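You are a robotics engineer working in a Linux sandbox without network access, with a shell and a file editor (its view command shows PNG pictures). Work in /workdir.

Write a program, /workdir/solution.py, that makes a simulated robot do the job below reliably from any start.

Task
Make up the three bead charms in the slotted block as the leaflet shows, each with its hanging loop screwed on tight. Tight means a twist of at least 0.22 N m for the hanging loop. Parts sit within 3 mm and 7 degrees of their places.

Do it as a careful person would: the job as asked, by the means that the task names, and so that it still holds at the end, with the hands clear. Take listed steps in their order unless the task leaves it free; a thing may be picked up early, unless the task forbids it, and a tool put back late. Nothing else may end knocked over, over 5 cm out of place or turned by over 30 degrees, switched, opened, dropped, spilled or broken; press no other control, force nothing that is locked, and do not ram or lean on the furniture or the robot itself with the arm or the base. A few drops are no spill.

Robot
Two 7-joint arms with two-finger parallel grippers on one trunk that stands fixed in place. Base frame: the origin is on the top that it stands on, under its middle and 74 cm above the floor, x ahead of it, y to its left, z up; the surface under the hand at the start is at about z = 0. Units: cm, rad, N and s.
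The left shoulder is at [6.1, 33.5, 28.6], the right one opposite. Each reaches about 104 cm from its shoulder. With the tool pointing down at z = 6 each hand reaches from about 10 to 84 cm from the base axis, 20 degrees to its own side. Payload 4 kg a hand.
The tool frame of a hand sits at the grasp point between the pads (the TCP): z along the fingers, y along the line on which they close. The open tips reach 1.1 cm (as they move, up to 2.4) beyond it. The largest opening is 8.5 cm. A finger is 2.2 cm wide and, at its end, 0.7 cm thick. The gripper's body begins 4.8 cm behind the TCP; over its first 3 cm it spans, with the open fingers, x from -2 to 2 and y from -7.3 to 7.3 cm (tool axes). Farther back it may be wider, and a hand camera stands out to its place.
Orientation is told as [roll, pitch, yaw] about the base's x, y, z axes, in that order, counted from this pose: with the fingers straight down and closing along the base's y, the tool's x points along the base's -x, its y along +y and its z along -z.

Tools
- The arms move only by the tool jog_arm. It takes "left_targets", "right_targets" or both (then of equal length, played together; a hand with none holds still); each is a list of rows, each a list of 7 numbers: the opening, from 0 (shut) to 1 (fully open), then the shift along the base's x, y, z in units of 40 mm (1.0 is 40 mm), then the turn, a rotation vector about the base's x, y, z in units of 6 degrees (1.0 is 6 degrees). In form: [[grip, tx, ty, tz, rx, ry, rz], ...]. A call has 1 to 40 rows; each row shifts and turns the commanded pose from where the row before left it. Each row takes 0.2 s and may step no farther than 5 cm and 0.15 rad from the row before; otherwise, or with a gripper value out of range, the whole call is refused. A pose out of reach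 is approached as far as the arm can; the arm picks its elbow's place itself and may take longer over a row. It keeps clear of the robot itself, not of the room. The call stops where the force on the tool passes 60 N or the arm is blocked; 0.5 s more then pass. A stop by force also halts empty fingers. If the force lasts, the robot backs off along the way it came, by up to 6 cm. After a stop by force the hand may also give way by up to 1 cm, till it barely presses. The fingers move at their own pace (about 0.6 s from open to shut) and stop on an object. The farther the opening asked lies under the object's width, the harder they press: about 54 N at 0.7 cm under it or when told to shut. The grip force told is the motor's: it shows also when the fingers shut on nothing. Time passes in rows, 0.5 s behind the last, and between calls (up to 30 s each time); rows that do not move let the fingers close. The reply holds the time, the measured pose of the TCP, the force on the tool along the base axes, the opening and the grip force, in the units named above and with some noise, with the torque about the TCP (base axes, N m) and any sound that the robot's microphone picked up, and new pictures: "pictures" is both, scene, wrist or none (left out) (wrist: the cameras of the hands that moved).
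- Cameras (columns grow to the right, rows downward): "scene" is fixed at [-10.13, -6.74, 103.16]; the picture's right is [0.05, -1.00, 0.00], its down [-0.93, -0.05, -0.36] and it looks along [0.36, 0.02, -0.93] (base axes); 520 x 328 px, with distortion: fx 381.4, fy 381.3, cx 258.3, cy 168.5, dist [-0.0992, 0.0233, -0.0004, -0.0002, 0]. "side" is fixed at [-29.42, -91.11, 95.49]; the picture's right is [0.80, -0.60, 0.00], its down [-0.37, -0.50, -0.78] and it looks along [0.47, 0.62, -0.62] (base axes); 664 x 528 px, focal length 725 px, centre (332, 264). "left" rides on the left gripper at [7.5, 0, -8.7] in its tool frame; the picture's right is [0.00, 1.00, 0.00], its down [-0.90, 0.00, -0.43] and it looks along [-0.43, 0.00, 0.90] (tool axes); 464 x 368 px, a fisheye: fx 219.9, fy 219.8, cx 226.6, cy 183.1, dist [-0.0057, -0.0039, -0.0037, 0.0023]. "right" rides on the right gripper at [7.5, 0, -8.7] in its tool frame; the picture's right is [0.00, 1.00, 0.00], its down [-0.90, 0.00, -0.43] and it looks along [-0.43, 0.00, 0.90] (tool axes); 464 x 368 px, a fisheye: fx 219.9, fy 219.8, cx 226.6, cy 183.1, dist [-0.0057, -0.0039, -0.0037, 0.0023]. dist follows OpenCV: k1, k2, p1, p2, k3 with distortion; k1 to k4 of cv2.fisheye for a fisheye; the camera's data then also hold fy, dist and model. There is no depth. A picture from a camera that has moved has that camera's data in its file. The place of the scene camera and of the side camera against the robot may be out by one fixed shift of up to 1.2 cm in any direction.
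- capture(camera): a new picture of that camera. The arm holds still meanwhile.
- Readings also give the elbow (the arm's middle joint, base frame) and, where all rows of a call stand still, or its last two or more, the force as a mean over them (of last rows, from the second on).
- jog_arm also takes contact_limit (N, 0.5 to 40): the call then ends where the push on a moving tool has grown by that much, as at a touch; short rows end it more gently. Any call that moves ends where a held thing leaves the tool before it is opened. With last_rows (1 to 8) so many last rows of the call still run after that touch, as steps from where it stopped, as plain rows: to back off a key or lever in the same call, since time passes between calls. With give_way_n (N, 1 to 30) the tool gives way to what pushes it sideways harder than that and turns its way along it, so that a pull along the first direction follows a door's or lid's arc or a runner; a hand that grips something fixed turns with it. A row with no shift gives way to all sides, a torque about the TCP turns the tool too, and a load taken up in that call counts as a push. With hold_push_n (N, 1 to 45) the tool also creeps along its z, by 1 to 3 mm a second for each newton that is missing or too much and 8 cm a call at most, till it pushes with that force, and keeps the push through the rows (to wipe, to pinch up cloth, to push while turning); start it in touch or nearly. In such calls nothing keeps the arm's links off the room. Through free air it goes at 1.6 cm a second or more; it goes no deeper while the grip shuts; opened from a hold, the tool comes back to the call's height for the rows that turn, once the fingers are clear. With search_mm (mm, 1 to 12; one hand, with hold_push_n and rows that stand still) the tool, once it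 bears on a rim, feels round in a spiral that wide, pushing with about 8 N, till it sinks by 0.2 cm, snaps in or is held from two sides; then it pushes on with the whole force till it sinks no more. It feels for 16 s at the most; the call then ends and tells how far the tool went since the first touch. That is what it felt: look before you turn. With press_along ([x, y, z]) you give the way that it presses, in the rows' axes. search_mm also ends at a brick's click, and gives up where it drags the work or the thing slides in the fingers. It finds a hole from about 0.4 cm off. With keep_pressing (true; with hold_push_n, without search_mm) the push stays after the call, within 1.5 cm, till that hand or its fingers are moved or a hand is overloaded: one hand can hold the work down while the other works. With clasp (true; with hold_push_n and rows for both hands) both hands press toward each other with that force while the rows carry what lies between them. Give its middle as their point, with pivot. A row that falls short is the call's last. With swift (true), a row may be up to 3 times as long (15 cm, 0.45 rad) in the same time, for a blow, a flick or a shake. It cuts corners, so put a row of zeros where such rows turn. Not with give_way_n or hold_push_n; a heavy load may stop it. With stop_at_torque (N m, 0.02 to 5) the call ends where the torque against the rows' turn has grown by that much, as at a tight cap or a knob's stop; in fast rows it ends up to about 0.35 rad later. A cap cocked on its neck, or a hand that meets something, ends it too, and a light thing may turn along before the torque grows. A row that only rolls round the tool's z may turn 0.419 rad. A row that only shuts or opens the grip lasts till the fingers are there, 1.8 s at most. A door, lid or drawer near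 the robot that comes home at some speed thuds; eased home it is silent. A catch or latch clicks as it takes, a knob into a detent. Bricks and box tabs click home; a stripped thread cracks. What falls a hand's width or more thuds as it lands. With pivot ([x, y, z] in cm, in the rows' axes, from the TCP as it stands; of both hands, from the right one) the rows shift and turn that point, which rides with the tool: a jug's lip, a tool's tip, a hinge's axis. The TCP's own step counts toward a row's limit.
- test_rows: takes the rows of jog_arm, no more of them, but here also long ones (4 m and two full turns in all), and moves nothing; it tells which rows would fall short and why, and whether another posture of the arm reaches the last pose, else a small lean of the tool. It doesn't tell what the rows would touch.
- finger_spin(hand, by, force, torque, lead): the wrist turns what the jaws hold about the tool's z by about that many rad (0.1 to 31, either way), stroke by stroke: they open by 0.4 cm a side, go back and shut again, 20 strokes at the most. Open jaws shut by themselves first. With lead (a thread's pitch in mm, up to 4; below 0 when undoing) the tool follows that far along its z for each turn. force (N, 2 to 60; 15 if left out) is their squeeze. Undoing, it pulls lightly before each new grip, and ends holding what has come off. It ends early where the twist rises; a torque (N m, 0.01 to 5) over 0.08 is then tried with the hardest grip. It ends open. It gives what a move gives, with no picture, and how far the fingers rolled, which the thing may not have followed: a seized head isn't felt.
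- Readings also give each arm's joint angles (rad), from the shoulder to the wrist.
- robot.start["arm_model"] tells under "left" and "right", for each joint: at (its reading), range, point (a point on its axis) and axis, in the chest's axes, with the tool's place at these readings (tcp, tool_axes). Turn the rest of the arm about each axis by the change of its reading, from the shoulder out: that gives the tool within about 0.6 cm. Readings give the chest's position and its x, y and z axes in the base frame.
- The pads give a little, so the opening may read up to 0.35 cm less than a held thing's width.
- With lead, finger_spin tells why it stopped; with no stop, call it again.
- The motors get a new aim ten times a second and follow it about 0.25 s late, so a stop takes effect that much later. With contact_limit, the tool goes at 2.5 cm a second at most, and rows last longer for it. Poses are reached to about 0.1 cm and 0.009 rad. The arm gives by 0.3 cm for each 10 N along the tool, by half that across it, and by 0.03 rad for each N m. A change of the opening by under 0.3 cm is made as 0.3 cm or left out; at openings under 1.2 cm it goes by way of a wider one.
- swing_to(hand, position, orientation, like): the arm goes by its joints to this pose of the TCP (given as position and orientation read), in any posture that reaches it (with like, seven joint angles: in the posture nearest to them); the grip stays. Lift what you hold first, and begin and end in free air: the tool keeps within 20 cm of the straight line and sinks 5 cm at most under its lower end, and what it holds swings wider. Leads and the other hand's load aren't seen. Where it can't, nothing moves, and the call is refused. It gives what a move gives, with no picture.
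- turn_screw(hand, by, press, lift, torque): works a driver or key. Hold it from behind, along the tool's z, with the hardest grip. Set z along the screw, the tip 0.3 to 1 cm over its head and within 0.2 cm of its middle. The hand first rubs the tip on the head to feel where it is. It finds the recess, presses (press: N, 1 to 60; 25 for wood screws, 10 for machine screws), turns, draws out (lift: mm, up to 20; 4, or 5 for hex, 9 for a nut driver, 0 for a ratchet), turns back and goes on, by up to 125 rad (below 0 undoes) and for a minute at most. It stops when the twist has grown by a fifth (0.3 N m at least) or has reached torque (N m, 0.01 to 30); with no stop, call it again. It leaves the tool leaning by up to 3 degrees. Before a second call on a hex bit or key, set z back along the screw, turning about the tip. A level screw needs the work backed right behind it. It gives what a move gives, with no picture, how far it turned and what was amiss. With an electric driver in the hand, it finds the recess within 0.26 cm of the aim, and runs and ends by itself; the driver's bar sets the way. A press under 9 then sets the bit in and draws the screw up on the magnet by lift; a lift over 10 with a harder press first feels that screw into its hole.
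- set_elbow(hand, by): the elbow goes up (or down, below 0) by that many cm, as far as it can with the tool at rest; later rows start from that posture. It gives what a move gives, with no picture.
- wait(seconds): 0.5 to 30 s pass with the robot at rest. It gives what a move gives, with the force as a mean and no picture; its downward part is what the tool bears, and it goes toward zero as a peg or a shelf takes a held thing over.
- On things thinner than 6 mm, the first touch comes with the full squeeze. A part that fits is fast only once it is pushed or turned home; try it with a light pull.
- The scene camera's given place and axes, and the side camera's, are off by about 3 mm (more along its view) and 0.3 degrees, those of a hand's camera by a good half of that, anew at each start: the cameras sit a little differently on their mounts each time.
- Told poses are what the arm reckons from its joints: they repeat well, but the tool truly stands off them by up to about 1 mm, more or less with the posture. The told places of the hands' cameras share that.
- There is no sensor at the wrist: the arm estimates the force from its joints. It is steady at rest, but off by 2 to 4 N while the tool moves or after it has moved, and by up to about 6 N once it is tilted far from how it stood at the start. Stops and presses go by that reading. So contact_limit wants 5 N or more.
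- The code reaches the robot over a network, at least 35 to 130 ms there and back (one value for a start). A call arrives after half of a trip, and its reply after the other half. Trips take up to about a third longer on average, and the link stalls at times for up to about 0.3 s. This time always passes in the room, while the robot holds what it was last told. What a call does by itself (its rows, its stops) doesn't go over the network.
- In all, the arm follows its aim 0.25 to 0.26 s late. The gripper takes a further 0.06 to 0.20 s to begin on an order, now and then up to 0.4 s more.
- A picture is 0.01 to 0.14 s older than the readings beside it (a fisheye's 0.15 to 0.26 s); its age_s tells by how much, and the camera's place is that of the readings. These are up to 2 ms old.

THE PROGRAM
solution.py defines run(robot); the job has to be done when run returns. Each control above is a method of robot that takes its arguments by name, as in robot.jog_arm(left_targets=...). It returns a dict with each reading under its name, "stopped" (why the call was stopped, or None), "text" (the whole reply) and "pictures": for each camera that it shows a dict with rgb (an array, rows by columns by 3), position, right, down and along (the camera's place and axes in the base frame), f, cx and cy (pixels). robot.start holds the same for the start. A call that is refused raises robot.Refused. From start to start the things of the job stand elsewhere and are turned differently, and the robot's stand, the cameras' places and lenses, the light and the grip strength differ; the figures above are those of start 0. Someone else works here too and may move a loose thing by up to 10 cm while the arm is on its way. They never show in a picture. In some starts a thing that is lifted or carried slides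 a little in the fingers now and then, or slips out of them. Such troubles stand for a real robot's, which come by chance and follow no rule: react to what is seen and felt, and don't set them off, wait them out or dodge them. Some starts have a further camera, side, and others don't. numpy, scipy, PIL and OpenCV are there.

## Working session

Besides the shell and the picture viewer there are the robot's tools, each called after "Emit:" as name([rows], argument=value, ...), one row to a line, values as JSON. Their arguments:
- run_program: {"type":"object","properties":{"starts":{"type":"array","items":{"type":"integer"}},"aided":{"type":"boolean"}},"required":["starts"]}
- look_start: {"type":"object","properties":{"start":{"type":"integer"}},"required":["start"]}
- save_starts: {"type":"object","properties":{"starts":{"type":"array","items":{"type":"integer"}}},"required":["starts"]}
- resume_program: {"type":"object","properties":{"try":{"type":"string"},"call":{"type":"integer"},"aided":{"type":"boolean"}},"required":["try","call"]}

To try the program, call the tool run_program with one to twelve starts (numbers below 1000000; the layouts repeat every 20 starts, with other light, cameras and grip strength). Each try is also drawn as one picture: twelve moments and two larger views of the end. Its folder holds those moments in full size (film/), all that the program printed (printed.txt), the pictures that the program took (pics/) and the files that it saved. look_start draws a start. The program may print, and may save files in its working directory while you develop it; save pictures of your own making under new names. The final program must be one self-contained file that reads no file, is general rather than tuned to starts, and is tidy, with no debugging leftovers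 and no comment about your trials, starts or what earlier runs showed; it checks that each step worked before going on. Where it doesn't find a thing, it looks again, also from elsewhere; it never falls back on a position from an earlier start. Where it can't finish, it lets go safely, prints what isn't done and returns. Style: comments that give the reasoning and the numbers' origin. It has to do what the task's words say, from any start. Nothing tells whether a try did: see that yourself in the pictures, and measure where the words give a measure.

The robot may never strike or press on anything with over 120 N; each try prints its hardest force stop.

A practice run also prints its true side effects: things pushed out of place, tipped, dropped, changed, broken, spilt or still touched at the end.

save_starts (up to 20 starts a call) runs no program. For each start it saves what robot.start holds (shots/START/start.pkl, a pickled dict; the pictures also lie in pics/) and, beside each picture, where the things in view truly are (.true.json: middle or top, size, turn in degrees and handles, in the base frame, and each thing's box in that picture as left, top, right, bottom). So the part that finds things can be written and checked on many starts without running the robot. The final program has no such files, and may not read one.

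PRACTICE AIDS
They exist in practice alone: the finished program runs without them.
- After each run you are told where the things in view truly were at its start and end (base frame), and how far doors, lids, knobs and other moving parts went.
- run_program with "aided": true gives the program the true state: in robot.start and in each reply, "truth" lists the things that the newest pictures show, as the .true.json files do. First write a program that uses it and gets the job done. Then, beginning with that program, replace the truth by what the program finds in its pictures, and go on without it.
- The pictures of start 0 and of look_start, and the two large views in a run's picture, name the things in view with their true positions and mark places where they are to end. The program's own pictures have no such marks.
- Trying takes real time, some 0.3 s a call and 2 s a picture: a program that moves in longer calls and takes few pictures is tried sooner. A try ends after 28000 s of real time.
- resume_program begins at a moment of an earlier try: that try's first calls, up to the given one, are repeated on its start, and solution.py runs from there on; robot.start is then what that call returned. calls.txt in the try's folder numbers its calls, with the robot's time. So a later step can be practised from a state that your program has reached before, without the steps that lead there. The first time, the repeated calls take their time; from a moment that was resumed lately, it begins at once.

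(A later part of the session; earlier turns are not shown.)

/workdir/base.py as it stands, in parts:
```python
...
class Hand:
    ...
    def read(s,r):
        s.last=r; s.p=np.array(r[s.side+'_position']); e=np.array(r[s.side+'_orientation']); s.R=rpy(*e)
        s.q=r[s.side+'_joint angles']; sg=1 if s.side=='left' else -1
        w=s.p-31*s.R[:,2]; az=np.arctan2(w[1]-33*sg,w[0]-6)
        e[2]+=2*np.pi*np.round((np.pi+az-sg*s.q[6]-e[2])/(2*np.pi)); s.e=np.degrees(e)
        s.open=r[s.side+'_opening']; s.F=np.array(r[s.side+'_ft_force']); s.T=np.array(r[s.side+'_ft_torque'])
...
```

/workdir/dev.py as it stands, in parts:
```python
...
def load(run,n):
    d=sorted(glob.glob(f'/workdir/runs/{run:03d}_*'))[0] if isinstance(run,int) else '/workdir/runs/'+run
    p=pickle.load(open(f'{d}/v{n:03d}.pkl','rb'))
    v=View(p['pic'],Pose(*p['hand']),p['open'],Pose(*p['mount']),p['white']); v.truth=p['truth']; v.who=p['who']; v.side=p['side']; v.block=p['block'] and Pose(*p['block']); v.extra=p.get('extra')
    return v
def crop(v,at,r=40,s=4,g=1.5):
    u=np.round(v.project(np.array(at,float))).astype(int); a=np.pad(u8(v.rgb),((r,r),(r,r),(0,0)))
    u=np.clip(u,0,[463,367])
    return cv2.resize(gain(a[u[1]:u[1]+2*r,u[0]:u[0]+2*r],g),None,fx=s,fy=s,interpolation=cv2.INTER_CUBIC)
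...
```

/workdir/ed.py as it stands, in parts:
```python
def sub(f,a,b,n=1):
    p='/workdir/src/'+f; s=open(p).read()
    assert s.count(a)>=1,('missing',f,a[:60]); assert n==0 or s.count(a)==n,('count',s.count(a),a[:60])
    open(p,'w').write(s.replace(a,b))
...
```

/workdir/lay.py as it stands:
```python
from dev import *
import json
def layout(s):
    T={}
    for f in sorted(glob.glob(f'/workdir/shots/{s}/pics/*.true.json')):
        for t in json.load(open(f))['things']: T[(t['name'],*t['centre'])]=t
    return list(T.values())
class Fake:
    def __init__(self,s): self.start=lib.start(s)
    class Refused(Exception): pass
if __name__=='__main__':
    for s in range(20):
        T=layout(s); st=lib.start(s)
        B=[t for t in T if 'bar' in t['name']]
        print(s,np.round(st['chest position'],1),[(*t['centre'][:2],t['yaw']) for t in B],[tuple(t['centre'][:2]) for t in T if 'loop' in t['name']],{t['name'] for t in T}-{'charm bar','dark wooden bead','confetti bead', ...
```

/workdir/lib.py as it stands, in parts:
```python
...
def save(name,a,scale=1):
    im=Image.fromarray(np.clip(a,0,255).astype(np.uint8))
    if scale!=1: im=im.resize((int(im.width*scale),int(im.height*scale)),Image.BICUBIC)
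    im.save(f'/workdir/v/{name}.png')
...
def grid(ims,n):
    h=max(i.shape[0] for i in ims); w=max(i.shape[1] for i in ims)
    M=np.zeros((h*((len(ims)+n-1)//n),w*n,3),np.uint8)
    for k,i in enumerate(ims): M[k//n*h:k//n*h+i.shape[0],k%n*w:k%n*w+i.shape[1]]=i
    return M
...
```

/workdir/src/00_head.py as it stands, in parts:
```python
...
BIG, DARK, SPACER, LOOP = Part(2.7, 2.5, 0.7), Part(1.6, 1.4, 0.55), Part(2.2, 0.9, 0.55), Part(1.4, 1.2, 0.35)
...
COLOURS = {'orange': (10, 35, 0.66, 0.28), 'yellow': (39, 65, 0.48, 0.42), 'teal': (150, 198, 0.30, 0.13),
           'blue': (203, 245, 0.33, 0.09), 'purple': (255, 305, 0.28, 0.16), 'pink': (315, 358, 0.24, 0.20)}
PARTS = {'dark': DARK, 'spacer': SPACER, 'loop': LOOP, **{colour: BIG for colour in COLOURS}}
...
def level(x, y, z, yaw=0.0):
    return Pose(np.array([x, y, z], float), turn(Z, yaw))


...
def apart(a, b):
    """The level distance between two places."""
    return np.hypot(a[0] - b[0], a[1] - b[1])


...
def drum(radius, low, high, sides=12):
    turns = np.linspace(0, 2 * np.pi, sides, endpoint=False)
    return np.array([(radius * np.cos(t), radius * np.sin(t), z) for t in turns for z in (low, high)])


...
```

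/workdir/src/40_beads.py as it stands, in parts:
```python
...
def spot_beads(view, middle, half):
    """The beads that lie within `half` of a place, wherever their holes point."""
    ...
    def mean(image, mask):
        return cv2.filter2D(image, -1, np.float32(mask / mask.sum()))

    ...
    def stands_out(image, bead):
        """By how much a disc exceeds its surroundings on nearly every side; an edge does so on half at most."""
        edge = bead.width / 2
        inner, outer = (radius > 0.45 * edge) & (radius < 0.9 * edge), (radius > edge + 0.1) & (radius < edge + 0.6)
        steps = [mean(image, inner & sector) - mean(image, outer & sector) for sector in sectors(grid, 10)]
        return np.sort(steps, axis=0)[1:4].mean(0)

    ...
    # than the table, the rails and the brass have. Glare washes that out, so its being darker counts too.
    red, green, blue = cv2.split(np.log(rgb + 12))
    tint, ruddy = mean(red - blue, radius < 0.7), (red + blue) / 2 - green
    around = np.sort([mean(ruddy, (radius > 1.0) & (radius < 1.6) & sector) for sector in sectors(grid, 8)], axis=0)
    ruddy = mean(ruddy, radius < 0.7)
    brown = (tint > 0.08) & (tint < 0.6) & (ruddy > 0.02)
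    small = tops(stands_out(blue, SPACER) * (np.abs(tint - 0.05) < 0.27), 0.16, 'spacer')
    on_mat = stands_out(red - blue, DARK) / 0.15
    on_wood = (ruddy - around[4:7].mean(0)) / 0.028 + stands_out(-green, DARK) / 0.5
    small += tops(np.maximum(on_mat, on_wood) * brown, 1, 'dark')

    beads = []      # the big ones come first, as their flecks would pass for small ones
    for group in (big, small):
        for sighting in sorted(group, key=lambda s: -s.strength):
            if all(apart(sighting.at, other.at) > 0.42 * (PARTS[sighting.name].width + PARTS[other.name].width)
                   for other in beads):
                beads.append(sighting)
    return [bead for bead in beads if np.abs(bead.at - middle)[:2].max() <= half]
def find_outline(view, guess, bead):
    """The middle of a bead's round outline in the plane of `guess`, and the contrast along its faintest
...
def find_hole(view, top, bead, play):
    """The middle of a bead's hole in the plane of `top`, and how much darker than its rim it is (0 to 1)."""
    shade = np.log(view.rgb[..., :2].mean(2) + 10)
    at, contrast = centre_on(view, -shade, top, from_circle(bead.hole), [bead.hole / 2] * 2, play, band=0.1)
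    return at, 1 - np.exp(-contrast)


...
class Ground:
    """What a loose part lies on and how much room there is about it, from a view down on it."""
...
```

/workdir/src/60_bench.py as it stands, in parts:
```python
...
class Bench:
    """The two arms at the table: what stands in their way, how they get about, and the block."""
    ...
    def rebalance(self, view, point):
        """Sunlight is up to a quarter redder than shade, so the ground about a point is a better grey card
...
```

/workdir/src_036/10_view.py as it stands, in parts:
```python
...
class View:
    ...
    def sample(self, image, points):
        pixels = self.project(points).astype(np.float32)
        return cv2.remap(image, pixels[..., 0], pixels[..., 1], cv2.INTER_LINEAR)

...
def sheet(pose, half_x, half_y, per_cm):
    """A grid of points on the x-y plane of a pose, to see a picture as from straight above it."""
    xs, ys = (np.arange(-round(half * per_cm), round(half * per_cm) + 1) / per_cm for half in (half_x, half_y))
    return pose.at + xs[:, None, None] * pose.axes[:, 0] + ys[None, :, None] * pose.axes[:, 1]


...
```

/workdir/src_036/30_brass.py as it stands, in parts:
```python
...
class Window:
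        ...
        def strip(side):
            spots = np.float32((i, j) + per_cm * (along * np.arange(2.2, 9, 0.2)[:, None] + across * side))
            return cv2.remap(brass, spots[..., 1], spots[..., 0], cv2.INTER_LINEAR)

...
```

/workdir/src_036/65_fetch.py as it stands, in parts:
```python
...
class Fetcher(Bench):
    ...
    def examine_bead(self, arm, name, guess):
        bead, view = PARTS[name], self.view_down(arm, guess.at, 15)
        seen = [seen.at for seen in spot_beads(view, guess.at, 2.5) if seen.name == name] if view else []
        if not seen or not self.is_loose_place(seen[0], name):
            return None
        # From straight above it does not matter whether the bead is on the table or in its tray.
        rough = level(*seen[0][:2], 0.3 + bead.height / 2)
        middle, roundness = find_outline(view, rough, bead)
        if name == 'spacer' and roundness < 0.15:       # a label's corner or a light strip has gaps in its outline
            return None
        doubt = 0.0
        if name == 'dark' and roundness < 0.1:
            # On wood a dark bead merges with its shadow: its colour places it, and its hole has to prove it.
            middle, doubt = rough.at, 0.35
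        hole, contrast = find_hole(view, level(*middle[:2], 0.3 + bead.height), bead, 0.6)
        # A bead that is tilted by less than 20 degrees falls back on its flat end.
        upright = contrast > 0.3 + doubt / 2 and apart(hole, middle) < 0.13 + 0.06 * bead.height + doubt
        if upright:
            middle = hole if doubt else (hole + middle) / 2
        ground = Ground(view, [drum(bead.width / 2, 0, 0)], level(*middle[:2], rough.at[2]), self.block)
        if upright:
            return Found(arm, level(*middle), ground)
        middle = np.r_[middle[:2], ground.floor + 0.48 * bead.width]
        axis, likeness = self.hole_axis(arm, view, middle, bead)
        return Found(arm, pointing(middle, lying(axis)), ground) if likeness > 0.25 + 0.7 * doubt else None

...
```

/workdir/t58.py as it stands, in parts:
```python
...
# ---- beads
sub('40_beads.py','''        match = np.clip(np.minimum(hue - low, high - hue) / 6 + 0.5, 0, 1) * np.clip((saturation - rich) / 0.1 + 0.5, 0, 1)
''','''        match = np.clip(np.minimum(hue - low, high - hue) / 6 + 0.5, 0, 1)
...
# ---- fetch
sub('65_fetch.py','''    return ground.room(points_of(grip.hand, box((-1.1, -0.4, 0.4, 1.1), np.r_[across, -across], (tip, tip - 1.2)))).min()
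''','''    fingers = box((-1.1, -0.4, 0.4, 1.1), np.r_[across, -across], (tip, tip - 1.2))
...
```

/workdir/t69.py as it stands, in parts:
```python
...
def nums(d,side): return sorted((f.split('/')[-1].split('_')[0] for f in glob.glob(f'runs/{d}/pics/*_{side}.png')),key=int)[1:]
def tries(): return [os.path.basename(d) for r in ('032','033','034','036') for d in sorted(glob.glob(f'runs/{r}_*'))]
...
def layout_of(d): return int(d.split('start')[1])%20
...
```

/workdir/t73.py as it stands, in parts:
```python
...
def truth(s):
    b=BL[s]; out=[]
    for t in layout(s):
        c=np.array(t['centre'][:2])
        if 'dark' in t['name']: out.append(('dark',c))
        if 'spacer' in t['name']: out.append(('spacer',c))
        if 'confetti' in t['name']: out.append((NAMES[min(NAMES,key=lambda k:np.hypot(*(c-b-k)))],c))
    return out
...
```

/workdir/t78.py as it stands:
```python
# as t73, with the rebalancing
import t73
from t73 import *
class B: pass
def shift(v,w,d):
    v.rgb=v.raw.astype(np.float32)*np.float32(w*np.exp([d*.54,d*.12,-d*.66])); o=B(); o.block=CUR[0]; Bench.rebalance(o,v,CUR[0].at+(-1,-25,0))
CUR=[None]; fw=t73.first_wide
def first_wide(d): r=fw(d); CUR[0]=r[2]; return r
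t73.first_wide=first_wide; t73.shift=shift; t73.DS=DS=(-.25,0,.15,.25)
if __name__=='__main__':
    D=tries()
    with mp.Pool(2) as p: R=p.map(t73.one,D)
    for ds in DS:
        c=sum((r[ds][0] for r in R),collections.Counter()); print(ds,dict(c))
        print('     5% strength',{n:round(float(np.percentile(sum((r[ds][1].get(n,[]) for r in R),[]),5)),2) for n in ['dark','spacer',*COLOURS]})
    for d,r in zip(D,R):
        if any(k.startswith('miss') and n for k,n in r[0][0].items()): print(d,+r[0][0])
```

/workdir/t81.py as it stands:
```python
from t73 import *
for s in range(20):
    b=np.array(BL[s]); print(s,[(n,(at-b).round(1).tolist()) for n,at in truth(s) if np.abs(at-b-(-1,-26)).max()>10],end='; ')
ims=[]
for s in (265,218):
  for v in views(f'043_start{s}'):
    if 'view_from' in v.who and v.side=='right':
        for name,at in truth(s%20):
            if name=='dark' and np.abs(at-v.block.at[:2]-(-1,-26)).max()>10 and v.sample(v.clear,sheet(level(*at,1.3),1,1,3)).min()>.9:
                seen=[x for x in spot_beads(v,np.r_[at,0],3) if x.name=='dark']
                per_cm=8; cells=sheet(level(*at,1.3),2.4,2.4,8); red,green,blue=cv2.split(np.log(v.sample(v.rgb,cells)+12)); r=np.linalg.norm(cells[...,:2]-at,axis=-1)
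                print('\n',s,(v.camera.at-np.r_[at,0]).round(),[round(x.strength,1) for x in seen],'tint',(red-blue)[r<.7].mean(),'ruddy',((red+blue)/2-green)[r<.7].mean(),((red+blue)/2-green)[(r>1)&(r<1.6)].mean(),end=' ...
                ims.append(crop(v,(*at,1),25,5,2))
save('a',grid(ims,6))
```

View /workdir/v/a.png

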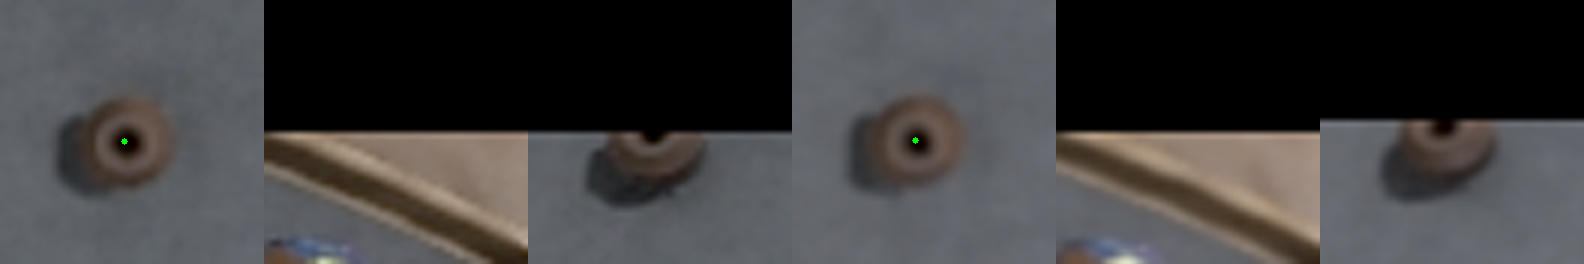

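```bash
cd /workdir && cat > t85.py <<'E'
from t73 import *
import types
O=types.ModuleType('O'); exec(''.join(open(f).read() for f in sorted(glob.glob('/workdir/src_036/[0-8]*.py'))),O.__dict__)
class B: pass
def one(d):
    s=layout_of(d); v,w,b,_,_=first_wide(d); out=[]; o=B(); o.block=b; D=[a for n,a in truth(s) if n=='dark']
    for n in nums(d,'right')[4:]:
        j=json.load(open(glob.glob(f'runs/{d}/pics/{n}_*.json')[0])); p=np.array(j['position'])
        k=[i for i,at in enumerate(D) if 13<p[2]<21 and apart(p,at)<1.5]
        if not k: continue
        at=D.pop(k[0]); v=pic(d,n); v.rgb*=np.float32(w); r=[]
        for f in (O.spot_beads,spot_beads):
            if f is spot_beads: Bench.rebalance(o,v,p)
            x=[x for x in f(v,p*(1,1,0),2.5) if x.name=='dark']
            if not x: r+=[0,9]; continue
            hole,c=find_hole(v,level(*x[0].at[:2],1.7),DARK,.6); r+=[x[0].strength,apart(hole,x[0].at) if c else 9]
        out.append((np.abs(at-b.at[:2]-(-1,-26)).max()>10,*r))
        if not D: break
    return out
if __name__=='__main__':
    with mp.Pool(2) as p: R=p.map(one,tries())
    A=np.array([x for r in R for x in r])
    for k in (0,1): print('wood' if k else 'mat',(A[:,0]==k).sum(),'\n',np.percentile(A[A[:,0]==k][:,1:],[0,5,50,95,100],axis=0))
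E
python3 t85.py
```

```text
mat 120 
 [[1.91 0.   1.91 0.  ]
 [2.3  0.02 2.29 0.02]
 [2.64 0.07 2.64 0.08]
 [2.95 0.14 2.96 0.14]
 [3.17 0.17 3.18 0.17]]
wood 17 
 [[0.   0.02 1.57 0.02]
 [1.02 0.03 1.58 0.05]
 [1.84 0.06 2.17 0.18]
 [2.19 1.9  2.37 0.41]
 [2.23 9.   2.49 0.55]]
```

```bash
cd /workdir && python3 - <<'E'
from ed import *
sub('40_beads.py','''    on_wood = (ruddy - around[4:7].mean(0)) / 0.028 + stands_out(-green, DARK) / 0.5
''','''    darker = cv2.dilate(stands_out(-green, DARK), np.ones((11, 11)))    # spread, lest a shadow shift the top
    on_wood = (ruddy - around[4:7].mean(0)) / 0.028 + darker / 0.55
''')
E
python3 t85.py; python3 t78.py | head -4; python3 t81.py | tail -8
```

```text
mat 120 
 [[1.91 0.   1.91 0.  ]
 [2.3  0.02 2.29 0.02]
 [2.64 0.07 2.64 0.08]
 [2.95 0.14 2.96 0.14]
 [3.17 0.17 3.18 0.17]]
wood 17 
 [[0.   0.02 1.67 0.02]
 [1.02 0.03 1.73 0.03]
 [1.84 0.06 2.28 0.06]
 [2.19 1.9  2.57 0.11]
 [2.23 9.   2.74 0.12]]
-0.25 {'false spacer': 6, 'false dark': 12}
     5% strength {'dark': 1.79, 'spacer': 3.46, 'orange': 1.75, 'yellow': 1.77, 'teal': 2.6, 'blue': 3.04, 'purple': 3.1, 'pink': 2.09}
0 {'false spacer': 6, 'false dark': 14}
     5% strength {'dark': 1.79, 'spacer': 3.46, 'orange': 1.8, 'yellow': 1.78, 'teal': 2.58, 'blue': 2.98, 'purple': 3.16, 'pink': 2.09}
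 265 [ 6. 20. 24.] [2.1] tint 0.31484756 ruddy 0.029466031 0.009909822
 265 [ 1. 25. 15.] [2.4] tint 0.37616807 ruddy 0.036820848 0.0016937286
 265 [ 1. 14. 17.] [2.6] tint 0.34798002 ruddy 0.043950636 0.003353377
 265 [ 9.  5. 24.] [1.9] tint 0.19749475 ruddy 0.04091903 0.020103883
 218 [ 4. 16. 24.] [2.7] tint 0.45133665 ruddy 0.046488866 0.0014903935
 218 [-1. 21. 15.] [2.6] tint 0.5381292 ruddy 0.04156123 -0.0025812532
 218 [-1. 10. 17.] [3.3] tint 0.5178706 ruddy 0.052043896 -0.008600498
 218 [ 7.  1. 24.] [2.0] tint 0.43097514 ruddy 0.0428762 0.0076702866
```

```bash
cd /workdir && cat > t86.py <<'E'
from t73 import *
class B: pass
def one(d):
    s=layout_of(d); v,w,b,_,_=first_wide(d); out=[]; o=B(); o.block=b; D=truth(s)
    order={'dark':0,'pink':1,'yellow':1,'teal':1,'spacer':2}
    for n in nums(d,'right')[4:]:
        j=json.load(open(glob.glob(f'runs/{d}/pics/{n}_*.json')[0])); p=np.array(j['position'])
        k=[i for i,(_,at) in enumerate(D) if 13<p[2]<21 and apart(p,at)<1.5]
        if not k: continue
        name,at=D.pop(k[0]); v=pic(d,n); v.rgb*=np.float32(w); Bench.rebalance(o,v,p); bead=PARTS[name]
        x=[x for x in spot_beads(v,p*(1,1,0),2.5) if x.name==name]; wood=np.abs(at-b.at[:2]-(-1,-26)).max()>10
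        if not x: out.append((d,n,name+'*'*int(wood),[0,9,0,0,9,9])); continue
        rough=level(*x[0].at[:2],.3+bead.height/2); middle,ro=find_outline(v,rough,bead); doubt=0
        if name=='dark' and ro<.1: middle,doubt=rough.at,.35
        hole,c=find_hole(v,level(*middle[:2],.3+bead.height),bead,.6)
        g=Ground(v,[drum(bead.width/2,0,0)],level(*hole[:2],rough.at[2]),b)
        out.append((d,n,name+'*'*int(wood),[x[0].strength,np.abs(hole-x[0].at)[:2].max(),ro,c-doubt/2,apart(hole,middle)/(.13+.06*bead.height+doubt),abs(g.floor-.5*(not wood))]))
        if not D: break
    return out
if __name__=='__main__':
    with mp.Pool(2) as p: R=sum(p.map(one,tries()),[])
    print('strength, spot err, roundness, hole contrast, hole off/limit, floor err')
    for name in sorted({r[2] for r in R}):
        A=np.array([r[3] for r in R if r[2]==name]); print(f'{name:8}{len(A):4}','min',A.min(0),'med',np.median(A,0),'max',A.max(0))
    for r in R:
        a=r[3]
        if a[0]<1.3 or a[3]<.4 or a[4]>.8 or a[5]: print(r[:3],np.array(a))
E
python3 t86.py
```

```text
strength, spot err, roundness, hole contrast, hole off/limit, floor err
blue      38 min [3.79 0.01 0.13 0.41 0.02 0.  ] med [4.07 0.05 0.19 0.61 0.15 0.  ] max [4.64 0.14 0.24 0.74 0.52 0.  ]
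blue*      8 min [2.65 0.09 0.17 0.46 0.12 0.  ] med [3.05 0.13 0.21 0.59 0.24 0.  ] max [3.11 0.19 0.25 0.71 0.35 0.  ]
dark     120 min [1.91 0.   0.13 0.51 0.02 0.  ] med [2.64 0.07 0.2  0.67 0.17 0.  ] max [3.18 0.17 0.28 0.78 0.38 0.  ]
dark*     17 min [1.67 0.02 0.03 0.37 0.05 0.  ] med [2.28 0.06 0.11 0.68 0.13 0.  ] max [2.74 0.12 0.16 0.72 0.33 0.  ]
orange    44 min [1.71 0.01 0.38 0.35 0.03 0.  ] med [2.03 0.09 0.46 0.48 0.4  0.  ] max [2.32 0.2  0.53 0.65 0.75 0.  ]
pink      46 min [2.29 0.03 0.23 0.38 0.04 0.  ] med [2.44 0.1  0.28 0.57 0.25 0.  ] max [2.59 0.29 0.36 0.66 0.6  0.  ]
purple    42 min [3.28 0.   0.14 0.34 0.02 0.  ] med [3.55 0.08 0.2  0.54 0.22 0.  ] max [3.87 0.22 0.31 0.69 0.63 0.  ]
spacer   134 min [3.41 0.01 0.15 0.57 0.02 0.  ] med [4.56 0.07 0.33 0.73 0.15 0.  ] max [5.81 0.15 0.43 0.84 0.43 0.  ]
teal      46 min [2.91 0.   0.11 0.35 0.02 0.  ] med [3.23 0.06 0.18 0.56 0.22 0.  ] max [3.43 0.24 0.29 0.7  0.71 0.  ]
yellow    46 min [1.69 0.04 0.37 0.36 0.03 0.  ] med [1.88 0.12 0.42 0.54 0.33 0.  ] max [2.06 0.25 0.49 0.71 0.79 0.  ]
('032_start20', '641', 'orange') [1.88 0.12 0.43 0.39 0.61 0.  ]
('032_start21', '410', 'teal') [3.24 0.24 0.26 0.35 0.71 0.  ]
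('032_start21', '604', 'purple') [3.71 0.11 0.25 0.35 0.41 0.  ]
('032_start22', '362', 'yellow') [1.94 0.21 0.39 0.4  0.68 0.  ]
('032_start22', '594', 'purple') [3.87 0.19 0.23 0.39 0.32 0.  ]
('032_start22', '633', 'orange') [2.17 0.09 0.4  0.39 0.52 0.  ]
('032_start24', '367', 'yellow') [1.77 0.16 0.43 0.36 0.79 0.  ]
('032_start30', '597', 'purple') [3.47 0.13 0.24 0.34 0.42 0.  ]
('033_start39', '455', 'pink') [2.4  0.2  0.26 0.38 0.54 0.  ]
('034_start5008', '292', 'dark*') [2.26 0.05 0.06 0.37 0.11 0.  ]
('034_start640019', '737', 'orange') [2.05 0.06 0.42 0.36 0.41 0.  ]
('036_start140', '734', 'orange') [1.91 0.06 0.42 0.35 0.69 0.  ]
('036_start141', '663', 'purple') [3.64 0.15 0.27 0.35 0.56 0.  ]
```

```bash
cd /workdir && cat > t87.py <<'E'
from t86 import *
import t86
if __name__=='__main__':
    with mp.Pool(2) as p: R=sum(p.map(t86.one,tries()),[])
    pickle.dump(R,open('close.pkl','wb'))
    S_=sorted((r for r in R if r[2]=='spacer'),key=lambda r:r[3][2]); print([round(float(r[3][2]),2) for r in S_[:20]]); ims=[]
    for r in S_[:6]+sorted((r for r in R if r[2] in COLOURS),key=lambda r:r[3][3])[:6]:
        v=pic(r[0],r[1]); ims.append(crop(v,np.r_[v.camera.at[:2],1],35,3,1.5)); print(r[:3],np.array(r[3]))
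    save('a',grid(ims,6))
E
python3 t87.py
```

```text
[0.15, 0.17, 0.2, 0.2, 0.22, 0.23, 0.23, 0.24, 0.24, 0.25, 0.25, 0.25, 0.26, 0.26, 0.26, 0.26, 0.26, 0.26, 0.26, 0.27]
('033_start42', '517', 'spacer') [4.22 0.09 0.15 0.77 0.36 0.  ]
('034_start2005', '500', 'spacer') [5.02 0.07 0.17 0.68 0.43 0.  ]
('032_start22', '480', 'spacer') [4.68 0.04 0.2  0.67 0.31 0.  ]
('032_start22', '518', 'spacer') [3.41 0.07 0.2  0.65 0.13 0.  ]
('033_start42', '478', 'spacer') [4.74 0.02 0.22 0.76 0.22 0.  ]
('032_start31', '453', 'spacer') [4.36 0.04 0.23 0.57 0.06 0.  ]
('032_start30', '597', 'purple') [3.47 0.13 0.24 0.34 0.42 0.  ]
('036_start141', '663', 'purple') [3.64 0.15 0.27 0.35 0.56 0.  ]
('032_start21', '410', 'teal') [3.24 0.24 0.26 0.35 0.71 0.  ]
('036_start140', '734', 'orange') [1.91 0.06 0.42 0.35 0.69 0.  ]
('032_start21', '604', 'purple') [3.71 0.11 0.25 0.35 0.41 0.  ]
('032_start24', '367', 'yellow') [1.77 0.16 0.43 0.36 0.79 0.  ]
```

View /workdir/v/a.png

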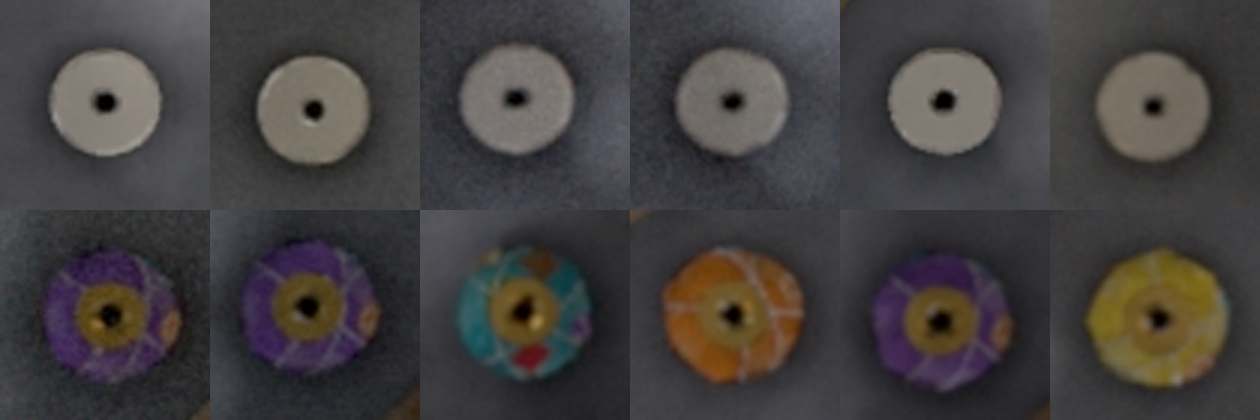

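```bash
cd /workdir && cat > t88.py <<'E'
from t73 import *
R=pickle.load(open('close.pkl','rb'))
W={}
def one(r):
    d,n,name,_=r; name=name.strip('*'); bead=PARTS[name]; v=pic(d,n); p=v.camera.at
    cells=sheet(level(*p[:2],.5),5,5,2); m=np.median(v.sample(v.rgb,cells).reshape(-1,3),0); v.rgb*=np.float32(m.mean()/m*np.exp([-.055,-.011,.069]))
    x=[x for x in spot_beads(v,p*(1,1,0),2.5) if x.name==name]; out=[]
    if not x: return None
    for z in (0,.2,.35,.5,.7):
        mid,ro=find_outline(v,level(*x[0].at[:2],.3+bead.height/2+z),bead); hole,c=find_hole(v,level(*mid[:2],.3+bead.height),bead,.6); out.append((ro,apart(hole,mid)))
    return out
if __name__=='__main__':
    for names in (('spacer',),('dark',),tuple(COLOURS)):
        with mp.Pool(2) as p: A=np.array([a for a in p.map(one,[r for r in R if r[2] in names][:140]) if a])
        print(names[0],len(A),'round min/med',A[...,0].min(0),np.median(A[...,0],0),'off med/max',np.median(A[...,1],0),A[...,1].max(0))
E
python3 t88.py
```

```text
spacer 133 round min/med [0.15 0.23 0.25 0.28 0.29] [0.33 0.35 0.37 0.38 0.37] off med/max [0.03 0.03 0.02 0.02 0.03] [0.08 0.06 0.06 0.06 0.06]
dark 119 round min/med [0.14 0.15 0.15 0.15 0.15] [0.2  0.21 0.22 0.22 0.22] off med/max [0.04 0.04 0.04 0.04 0.03] [0.08 0.08 0.08 0.08 0.08]
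orange 135 round min/med [0.13 0.09 0.08 0.08 0.06] [0.26 0.26 0.25 0.23 0.2 ] off med/max [0.06 0.07 0.08 0.09 0.11] [0.22 0.22 0.22 0.26 0.43]
```

```bash
cd /workdir && python3 - <<'E'
from ed import *
sub('65_fetch.py','''        rough = level(*seen[0][:2], 0.3 + bead.height / 2)
        middle, roundness = find_outline(view, rough, bead)
        if name == 'spacer' and roundness < 0.15:       # a label's corner or a light strip has gaps in its outline
            return None
''','''        rough = level(*seen[0][:2], 0.3 + max(bead.height / 2, SPACER.height))      # a disc's outline is its top's
        middle, roundness = find_outline(view, rough, bead)
''')
sub('65_fetch.py','''        if upright:
            middle = hole if doubt''','''        if name == 'spacer' and roundness < (0.08 if upright else 0.15):
            return None     # a label's corner or a light strip has gaps in its outline
        if upright:
            middle = hole if doubt''')
E
./mk.sh; for s in 140 142 143 145; do echo $s; cat runs/036_start$s/printed.txt; done
```

```text
140
Charm 2, bar: it did not go into the slot.
All three charms are made up, with their loops screwed on tight.
142
Charm 3, bar: it did not go into the slot.
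All three charms are made up, with their loops screwed on tight.
143
Charm 1, bar: it did not go into the slot.
All three charms are made up, with their loops screwed on tight.
145
Charm 3, loop: it slipped out of the fingers.
Charm 3, loop: it has to be put down upright and within reach.
Charm 3, loop: it has to be put down upright and within reach.
Charm 3, loop: it has to be put down upright and within reach.
Charm 3, loop: it has to be put down upright and within reach.
Charm 3, loop: it has to be put down upright and within reach.
Charm 3, loop: it has to be put down upright and within reach.
Charm 3, loop: it has to be put down upright and within reach.
All three charms are made up, with their loops screwed on tight.
```

Emit:
run_program(starts=[145,147,142,265], aided=true)

```text
start 145: the program ran to its end; ended at 1903 s after 1003 calls; force stops 0; side effects: none; picture: runs/044_start145/film.png
truly, at the start (base frame, cm): charm bar middle [32.9, 32.8, 2.2], turned -99.0 degrees; dark wooden bead middle [27.1, -21.8, 1.2], turned 163.0 degrees; confetti bead middle [21.4, -17.2, 1.8], turned -177.0 degrees; spacer disc middle [32.8, -26.3, 1.0], turned -157.0 degrees; confetti bead middle [22.1, -31.6, 1.8], turned -137.0 degrees; charm bar middle [32.0, 27.1, 2.2], turned -99.0 degrees; dark wooden bead middle [21.0, -43.9, 0.7], turned 21.0 degrees; confetti bead middle [32.6, -21.5, 1.8], turned -127.0 degrees; spacer disc middle [26.9, -17.0, 1.0], turned -107.0 degrees; confetti bead middle [27.5, -31.3, 1.8], turned -87.0 degrees; charm bar middle [31.0, 21.3, 2.2], turned -99.0 degrees; dark wooden bead middle [33.0, -31.1, 1.2], turned -97.0 degrees; confetti bead middle [27.3, -26.6, 1.8], turned -77.0 degrees; spacer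 disc middle [21.6, -22.0, 1.0], turned -57.0 degrees; confetti bead middle [32.4, -16.7, 1.8], turned -37.0 degrees; hanging loop middle [24.4, 34.2, 1.9], turned -74.0 degrees
truly, at the end (base frame, cm): charm bar middle [27.7, 7.5, 6.3], turned -92.0 degrees; dark wooden bead middle [27.7, 7.6, 4.5], turned -172.0 degrees; confetti bead middle [27.8, 7.6, 6.4], turned 160.0 degrees; spacer disc middle [27.7, 1.0, 8.1], turned -150.0 degrees; confetti bead middle [27.7, 7.6, 9.8], turned -42.0 degrees; charm bar middle [27.7, 1.0, 6.3], turned -93.0 degrees; dark wooden bead middle [27.7, -5.5, 4.5], turned 23.0 degrees; confetti bead middle [27.8, 1.0, 6.4], turned -118.0 degrees; spacer disc middle [27.7, -5.4, 8.1], turned -111.0 degrees; confetti bead middle [27.7, 1.0, 9.8], turned 2.0 degrees; charm bar middle [27.7, -5.5, 6.3], turned -93.0 degrees; dark wooden bead middle [27.7, 1.0, 4.5], turned -108.0 degrees; confetti bead middle [27.7, -5.5, 6.4], turned -51.0 degrees; spacer disc middle [27.7, 7.6, 8.1], turned -40.0 degrees; confetti bead middle [27.7, -5.4, 9.8], turned -51.0 degrees; hanging loop middle [27.7, -5.5, 12.6], turned -93.0 degrees
All three charms are made up, with their loops screwed on tight.
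sim 1903.2 real 3434 views 94 0 []

start 147: the program ran to its end; ended at 1807 s after 990 calls; force stops 0; side effects: none; picture: runs/044_start147/film.png
truly, at the start (base frame, cm): charm bar middle [30.4, 32.1, 2.2], turned -90.0 degrees; dark wooden bead middle [26.7, -22.6, 1.2], turned 160.0 degrees; confetti bead middle [21.2, -17.8, 1.8], turned -180.0 degrees; spacer disc middle [32.2, -27.4, 1.0], turned -160.0 degrees; confetti bead middle [21.2, -32.2, 1.8], turned -140.0 degrees; charm bar middle [30.5, 26.2, 2.2], turned -90.0 degrees; dark wooden bead middle [21.2, -27.4, 1.2], turned -150.0 degrees; confetti bead middle [32.2, -22.6, 1.8], turned -130.0 degrees; spacer disc middle [26.7, -17.8, 1.0], turned -110.0 degrees; confetti bead middle [26.7, -32.2, 1.8], turned -90.0 degrees; charm bar middle [30.5, 20.4, 2.2], turned -90.0 degrees; dark wooden bead middle [32.2, -32.2, 1.2], turned -100.0 degrees; confetti bead middle [26.7, -27.4, 1.8], turned -80.0 degrees; spacer disc middle [21.2, -22.6, 1.0], turned -60.0 degrees; confetti bead middle [32.2, -17.8, 1.8], turned -40.0 degrees; hanging loop middle [21.8, 32.0, 1.9], turned -65.0 degrees
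truly, at the end (base frame, cm): charm bar middle [27.7, 7.5, 6.3], turned -93.0 degrees; dark wooden bead middle [27.8, 7.5, 4.5], turned -177.0 degrees; confetti bead middle [27.7, 7.5, 6.4], turned 158.0 degrees; spacer disc middle [27.8, -5.5, 8.1], turned -165.0 degrees; confetti bead middle [27.7, 7.4, 9.8], turned -43.0 degrees; charm bar middle [27.7, 1.0, 6.3], turned -93.0 degrees; dark wooden bead middle [27.6, 1.0, 4.5], turned -123.0 degrees; confetti bead middle [27.7, 1.1, 6.4], turned -123.0 degrees; spacer disc middle [27.6, 1.0, 8.1], turned -103.0 degrees; confetti bead middle [27.7, 1.1, 9.8], turned 18.0 degrees; charm bar middle [27.7, -5.5, 6.3], turned -93.0 degrees; dark wooden bead middle [27.7, -5.5, 4.5], turned -111.0 degrees; confetti bead middle [27.8, -5.4, 6.4], turned -56.0 degrees; spacer disc middle [27.7, 7.5, 8.1], turned -33.0 degrees; confetti bead middle [27.8, -5.4, 9.8], turned -55.0 degrees; hanging loop middle [27.7, 0.9, 12.6], turned -93.0 degrees
All three charms are made up, with their loops screwed on tight.
sim 1807.2 real 3301 views 91 0 []

start 142: the program ran to its end; ended at 1873 s after 1085 calls; force stops 0; side effects: none; picture: runs/044_start142/film.png
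truly, at the start (base frame, cm): charm bar middle [39.6, 31.0, 2.2], turned -90.0 degrees; dark wooden bead middle [36.7, -22.6, 1.2], turned 160.0 degrees; confetti bead middle [31.2, -17.8, 1.8], turned -180.0 degrees; spacer disc middle [42.2, -27.4, 1.0], turned -160.0 degrees; confetti bead middle [31.2, -32.2, 1.8], turned -140.0 degrees; charm bar middle [39.6, 25.1, 2.2], turned -90.0 degrees; dark wooden bead middle [32.9, -26.3, 1.2], turned 16.0 degrees; confetti bead middle [42.2, -22.6, 1.8], turned -130.0 degrees; spacer disc middle [36.7, -17.8, 1.0], turned -110.0 degrees; confetti bead middle [36.7, -32.2, 1.8], turned -90.0 degrees; charm bar middle [39.6, 19.3, 2.2], turned -90.0 degrees; dark wooden bead middle [42.2, -32.2, 1.2], turned -100.0 degrees; confetti bead middle [36.7, -27.4, 1.8], turned -80.0 degrees; spacer disc middle [31.2, -22.6, 1.0], turned -60.0 degrees; confetti bead middle [42.2, -17.8, 1.8], turned -40.0 degrees; hanging loop middle [30.9, 30.9, 1.9], turned -65.0 degrees
truly, at the end (base frame, cm): charm bar middle [37.7, 7.5, 6.3], turned -93.0 degrees; dark wooden bead middle [37.7, 7.5, 4.5], turned -162.0 degrees; confetti bead middle [37.7, 7.6, 6.4], turned 156.0 degrees; spacer disc middle [37.7, -5.5, 8.1], turned -174.0 degrees; confetti bead middle [37.8, 7.6, 9.8], turned -153.0 degrees; charm bar middle [37.7, 1.0, 6.3], turned -93.0 degrees; dark wooden bead middle [37.7, 1.0, 4.5], turned 46.0 degrees; confetti bead middle [37.6, 0.9, 6.4], turned -137.0 degrees; spacer disc middle [37.7, 1.0, 8.1], turned -118.0 degrees; confetti bead middle [37.6, 0.9, 9.8], turned 106.0 degrees; charm bar middle [37.7, -5.5, 6.3], turned -93.0 degrees; dark wooden bead middle [37.7, -5.6, 4.5], turned -19.0 degrees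; confetti bead middle [37.7, -5.5, 6.4], turned -42.0 degrees; spacer disc middle [37.7, 7.5, 8.1], turned -33.0 degrees; confetti bead middle [37.7, -5.5, 9.8], turned -65.0 degrees; hanging loop middle [37.7, 0.9, 12.6], turned -93.0 degrees
Charm 3, bar: it did not go into the slot.
Charm 2, purple: it has to be put down upright and within reach.
All three charms are made up, with their loops screwed on tight.
sim 1872.8 real 3509 views 98 2 ['345s Astray bar3: it did not go into the slot', '1062s Setback purple2: it has to be put down upright and within reach']

start 265: the program ran to its end; ended at 1961 s after 1051 calls; force stops 0; side effects: none; picture: runs/044_start265/film.png
truly, at the start (base frame, cm): charm bar middle [32.9, 32.8, 2.2], turned -99.0 degrees; dark wooden bead middle [27.1, -21.7, 1.2], turned 163.0 degrees; confetti bead middle [21.4, -17.2, 1.8], turned -177.0 degrees; spacer disc middle [32.8, -26.3, 1.0], turned -157.0 degrees; confetti bead middle [22.1, -31.6, 1.8], turned -137.0 degrees; charm bar middle [32.0, 27.1, 2.2], turned -99.0 degrees; dark wooden bead middle [21.0, -43.9, 0.7], turned 21.0 degrees; confetti bead middle [32.6, -21.5, 1.8], turned -127.0 degrees; spacer disc middle [26.9, -17.0, 1.0], turned -107.0 degrees; confetti bead middle [27.6, -31.3, 1.8], turned -87.0 degrees; charm bar middle [31.0, 21.3, 2.2], turned -99.0 degrees; dark wooden bead middle [33.1, -31.1, 1.2], turned -97.0 degrees; confetti bead middle [27.3, -26.5, 1.8], turned -77.0 degrees; spacer disc middle [21.6, -22.0, 1.0], turned -57.0 degrees; confetti bead middle [32.4, -16.7, 1.8], turned -37.0 degrees; hanging loop middle [24.4, 34.2, 1.9], turned -74.0 degrees
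truly, at the end (base frame, cm): charm bar middle [27.7, 7.5, 6.3], turned -93.0 degrees; dark wooden bead middle [27.6, 7.5, 4.5], turned -175.0 degrees; confetti bead middle [27.6, 7.5, 6.4], turned -175.0 degrees; spacer disc middle [27.7, 1.0, 8.1], turned -152.0 degrees; confetti bead middle [27.6, 7.5, 9.8], turned -44.0 degrees; charm bar middle [27.7, 1.0, 6.3], turned -92.0 degrees; dark wooden bead middle [27.7, -5.4, 4.5], turned 21.0 degrees; confetti bead middle [27.7, 1.1, 6.4], turned -121.0 degrees; spacer disc middle [27.6, -5.5, 8.1], turned -109.0 degrees; confetti bead middle [27.7, 1.0, 9.8], turned 19.0 degrees; charm bar middle [27.7, -5.5, 6.3], turned -92.0 degrees; dark wooden bead middle [27.7, 0.9, 4.5], turned -109.0 degrees; confetti bead middle [27.6, -5.4, 6.4], turned -48.0 degrees; spacer disc middle [27.6, 7.5, 8.1], turned -31.0 degrees; confetti bead middle [27.6, -5.4, 9.8], turned -50.0 degrees; hanging loop middle [27.7, -5.6, 12.6], turned -91.0 degrees
Charm 3, dark: something is in the way of the fingers.
All three charms are made up, with their loops screwed on tight.
sim 1961.4 real 3341 views 102 1 ['573s Setback dark3: something is in the way of the fingers']
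```

```bash
cd /workdir; awk '/===== bar3/,/===== dark1/' runs/044_start142/log.txt | cut -c1-230 | grep -v swung | head -60
```

```text
[240s v18] ===== bar3 245r
[250s v19] look fetch_bar/find/view_down/view_from l [31.22 31.11 14.99] [180.   0.  -0.] q[  8   7   4 133  -1  39  -3] F[-1.  -1.   0.9] o2.0
[250s v19]    brass [[34.1, 18.9]] [[30.9, 31.0], [31.1, 25.2], [31.2, 19.7]]
[258s v20] look examine/examine_bar/view_aslant/view_from l [32.43 17.09  6.52] [120.  -0.   0.] q[ 22  27 -12 130  13  24  16] F[-1.6 -0.1  1.4] o2.0
[258s v20]    fit_bar <[34.15 19.3   2.2 ] z[1.0, -0.01, 0.0] h-0> 0.96 599.34
[258s v20] found bar <[34.15 19.3   2.2 ] z[1.0, -0.01, 0.0] h-0> true-est [-0.05  0.03 -0.  ] tilt 90 yaw -90.0
[276s v21] look stand_bar/fetch_bar l [40.19 19.28  7.29] [-0. 45.  0.] q[  7  58 -14  77  -1  89 162] F[-0.1 -1.5  0.4] o1.6
[276s v21]    fit fetch_bar <[34.2  19.22  2.2 ] z[1.0, 0.0, 0.0] h0> 0.97 365.53 moved [ 0.04 -0.07  0.  ]
[285s v21]    shut fetch_bar/lift 0.36
[286s v21] lifted l [40.22 19.21  7.28] [ 0. 45.  0.] q[  6  58 -14  77  -1  89 162] F[-2.8 -0.3  0.1] o0.36 held <[3.54 0.02 5.04] z[-0.71, -0.0, -0.7] h-0> true-est [-0.05 -0.02 -0.  ] tilt 90 yaw -90.0
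[301s v21] hold true-est [-0.09  0.02 -0.01] tilt 3 yaw -85.0
[302s v22] look stand_bar/check_hold l [36.62 -5.5  10.76] [  0. -45.  -0.] q[ 80  39   5 117  76  42  35] F[-3.5 -1.7  1.7] o0.36
[302s v22]    fit check_hold <[39.42 -5.65  3.9 ] z[-0.22, -0.0, 0.98] h0> 0.87 449.18 moved [ 1.73 -0.16 -0.79]
[308s v22]    ! probe/feel/send l [36.62 -5.61  8.71] [ -0. -45.   0.] q[ 82  42   6 117  79  41  31] F[-2.2 -1.7  2.6] o0.36 stopped in row 8 (left hand): CONTACT
[309s v22]    ! probe/feel/send l [36.58 -5.57  8.72] [  0. -46.  -1.] q[ 82  42   7 118  81  40  29] F[-2.1  1.   3.4] o0.36 stopped in row 3 (left hand): CONTACT
[314s v22]    ! probe/feel/send l [36.44 -5.54  8.36] [ -1. -45.   0.] q[ 82  42   6 117  80  40  30] F[-2.2 -1.2  0.4] o0.36 stopped in row 9 (left hand): CONTACT
[316s v22]    ! probe/feel/send l [36.46 -5.55  8.25] [ -1. -45.   0.] q[ 82  43   6 117  80  40  30] F[-3.1 -0.9  2.3] o0.36 stopped in row 3 (left hand): CONTACT
[321s v22]    ! probe/feel/send l [36.72 -5.55  8.34] [ -0. -45.  -1.] q[ 81  42   6 118  81  40  29] F[-1.8 -1.6  0.9] o0.36 stopped in row 6 (left hand): CONTACT
[322s v22]    ! probe/feel/send l [36.68 -5.5   8.22] [ -0. -45.  -1.] q[ 81  42   6 118  82  40  28] F[-2.1 -0.3  0.7] o0.36 stopped in row 3 (left hand): CONTACT
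[327s v22]    ! probe/feel/send l [36.29 -5.48  8.72] [  0. -45.  -0.] q[ 82  42   6 118  80  41  30] F[-1.2 -0.2  0.9] o0.36 stopped in row 4 (left hand): CONTACT
[328s v22]    ! probe/feel/send l [36.29 -5.5   8.72] [  0. -45.  -0.] q[ 82  42   6 118  80  41  30] F[-0.9 -0.3  0.9] o0.36 stopped in row 3 (left hand): CONTACT
[332s v22]    ! probe/feel/send l [36.89 -5.55  8.72] [ -0. -45.  -0.] q[ 81  42   6 117  80  40  31] F[-2.1 -1.2  2.7] o0.36 stopped in row 6 (left hand): CONTACT
[333s v22]    ! probe/feel/send l [36.9  -5.55  8.72] [ -0. -45.  -0.] q[ 81  42   6 117  80  40  31] F[-1.8 -1.2  2.5] o0.36 stopped in row 3 (left hand): CONTACT
[337s v22]    ! probe/feel/send l [36.14 -5.51  8.7 ] [ -0. -45.  -0.] q[ 82  42   5 118  80  41  30] F[-2.  -1.3  3. ] o0.36 stopped in row 7 (left hand): CONTACT
[338s v22]    ! probe/feel/send l [36.14 -5.51  8.7 ] [ -0. -45.  -0.] q[ 82  42   5 118  80  41  30] F[-1.6 -1.4  3.2] o0.36 stopped in row 3 (left hand): CONTACT
[344s v22]    ! probe/feel/send l [37.   -5.56  8.71] [  0. -45.  -0.] q[ 80  42   6 117  80  40  31] F[-2.7  0.1  0.4] o0.36 stopped in row 7 (left hand): CONTACT
[345s v22]    ! probe/feel/send l [37.01 -5.56  8.71] [ -0. -45.  -0.] q[ 80  42   6 117  80  41  31] F[-2.5  0.2  0.7] o0.36 stopped in row 3 (left hand): CONTACT
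[345s v22] !!! Astray stand_bar it did not go into the slot
[369s v22] let go l [40.26 19.22  7.37] [-0. 45. -0.] q[  7  58 -13  77  -2  88 163] F[-1.9 -1.5  0.7] o1.4
[382s v23] look follow_block/view_down/view_from l [28.69  6.33 16.99] [135.   0.  -0.] q[ 51  16   2 116  -1  48  -4] F[-2.  -2.   1.6] o1.4
[382s v23] FOLLOW 5 [-0.04  0.02 -0.  ] 0.57 0.68
[389s v24] look fetch_bar/find/view_down/view_from l [30.81 23.06 14.98] [150.  -0.   0.] q[ 24   9   3 131  -1  40  10] F[-0.8 -1.5  0.6] o1.4
[389s v24]    brass [[34.3, 19.2], [44.5, 18.9]] [[30.9, 19.2], [31.1, 30.8], [30.9, 25.1]]
[395s v25] look examine/examine_bar/view_aslant/view_from l [37.29 20.38  8.15] [150. -10.  -0.] q[ 23  31   0 116   2  43   5] F[-1.5  1.3  0.7] o1.4
[395s v25]    fit_bar <[34.15 19.26  2.2 ] z[1.0, -0.0, 0.0] h-0> 0.94 655.73
[395s v25] found bar <[34.15 19.26  2.2 ] z[1.0, -0.0, 0.0] h-0> true-est [-0.05 -0.04 -0.  ] tilt 90 yaw -90.0
[414s v26] look stand_bar/fetch_bar l [40.23 19.23  7.3 ] [-0. 45.  0.] q[  7  58 -13  77  -1  89 162] F[-0.7 -2.1  2.1] o1.68
[414s v26]    fit fetch_bar <[34.16 19.23  2.2 ] z[1.0, -0.0, 0.0] h-0> 0.96 368.44 moved [ 0.01 -0.03  0.  ]
[424s v26]    shut fetch_bar/lift 0.36
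[425s v26] lifted l [40.21 19.16  7.27] [ 1. 45.  1.] q[  7  58 -13  77  -1  89 162] F[-2.6  0.8 -0.2] o0.36 held <[3.56 0.06 5.05] z[-0.71, -0.01, -0.71] h0> true-est [-0.12  0.   -0.01] tilt 90 yaw -90.0
[440s v26] hold true-est [ 0.05 -0.04 -0.02] tilt 0 yaw -90.0
[441s v27] look stand_bar/check_hold l [36.59 -5.52 10.76] [  1. -45.  -0.] q[ 80  39   5 116  76  42  36] F[-0.4  0.2  0.7] o0.36
[441s v27]    fit check_hold <[38.98 -5.63  3.99] z[-0.19, -0.0, 0.98] h0> 0.87 469.42 moved [ 1.34 -0.17 -0.68]
[454s v28] look stand_bar l [33.77 -5.57  9.69] [  1. -45.  -0.] q[ 85  40   5 118  75  43  32] F[-2.1 -2.   1.4] o2.0
[454s v28] ===== dark1 482r
```

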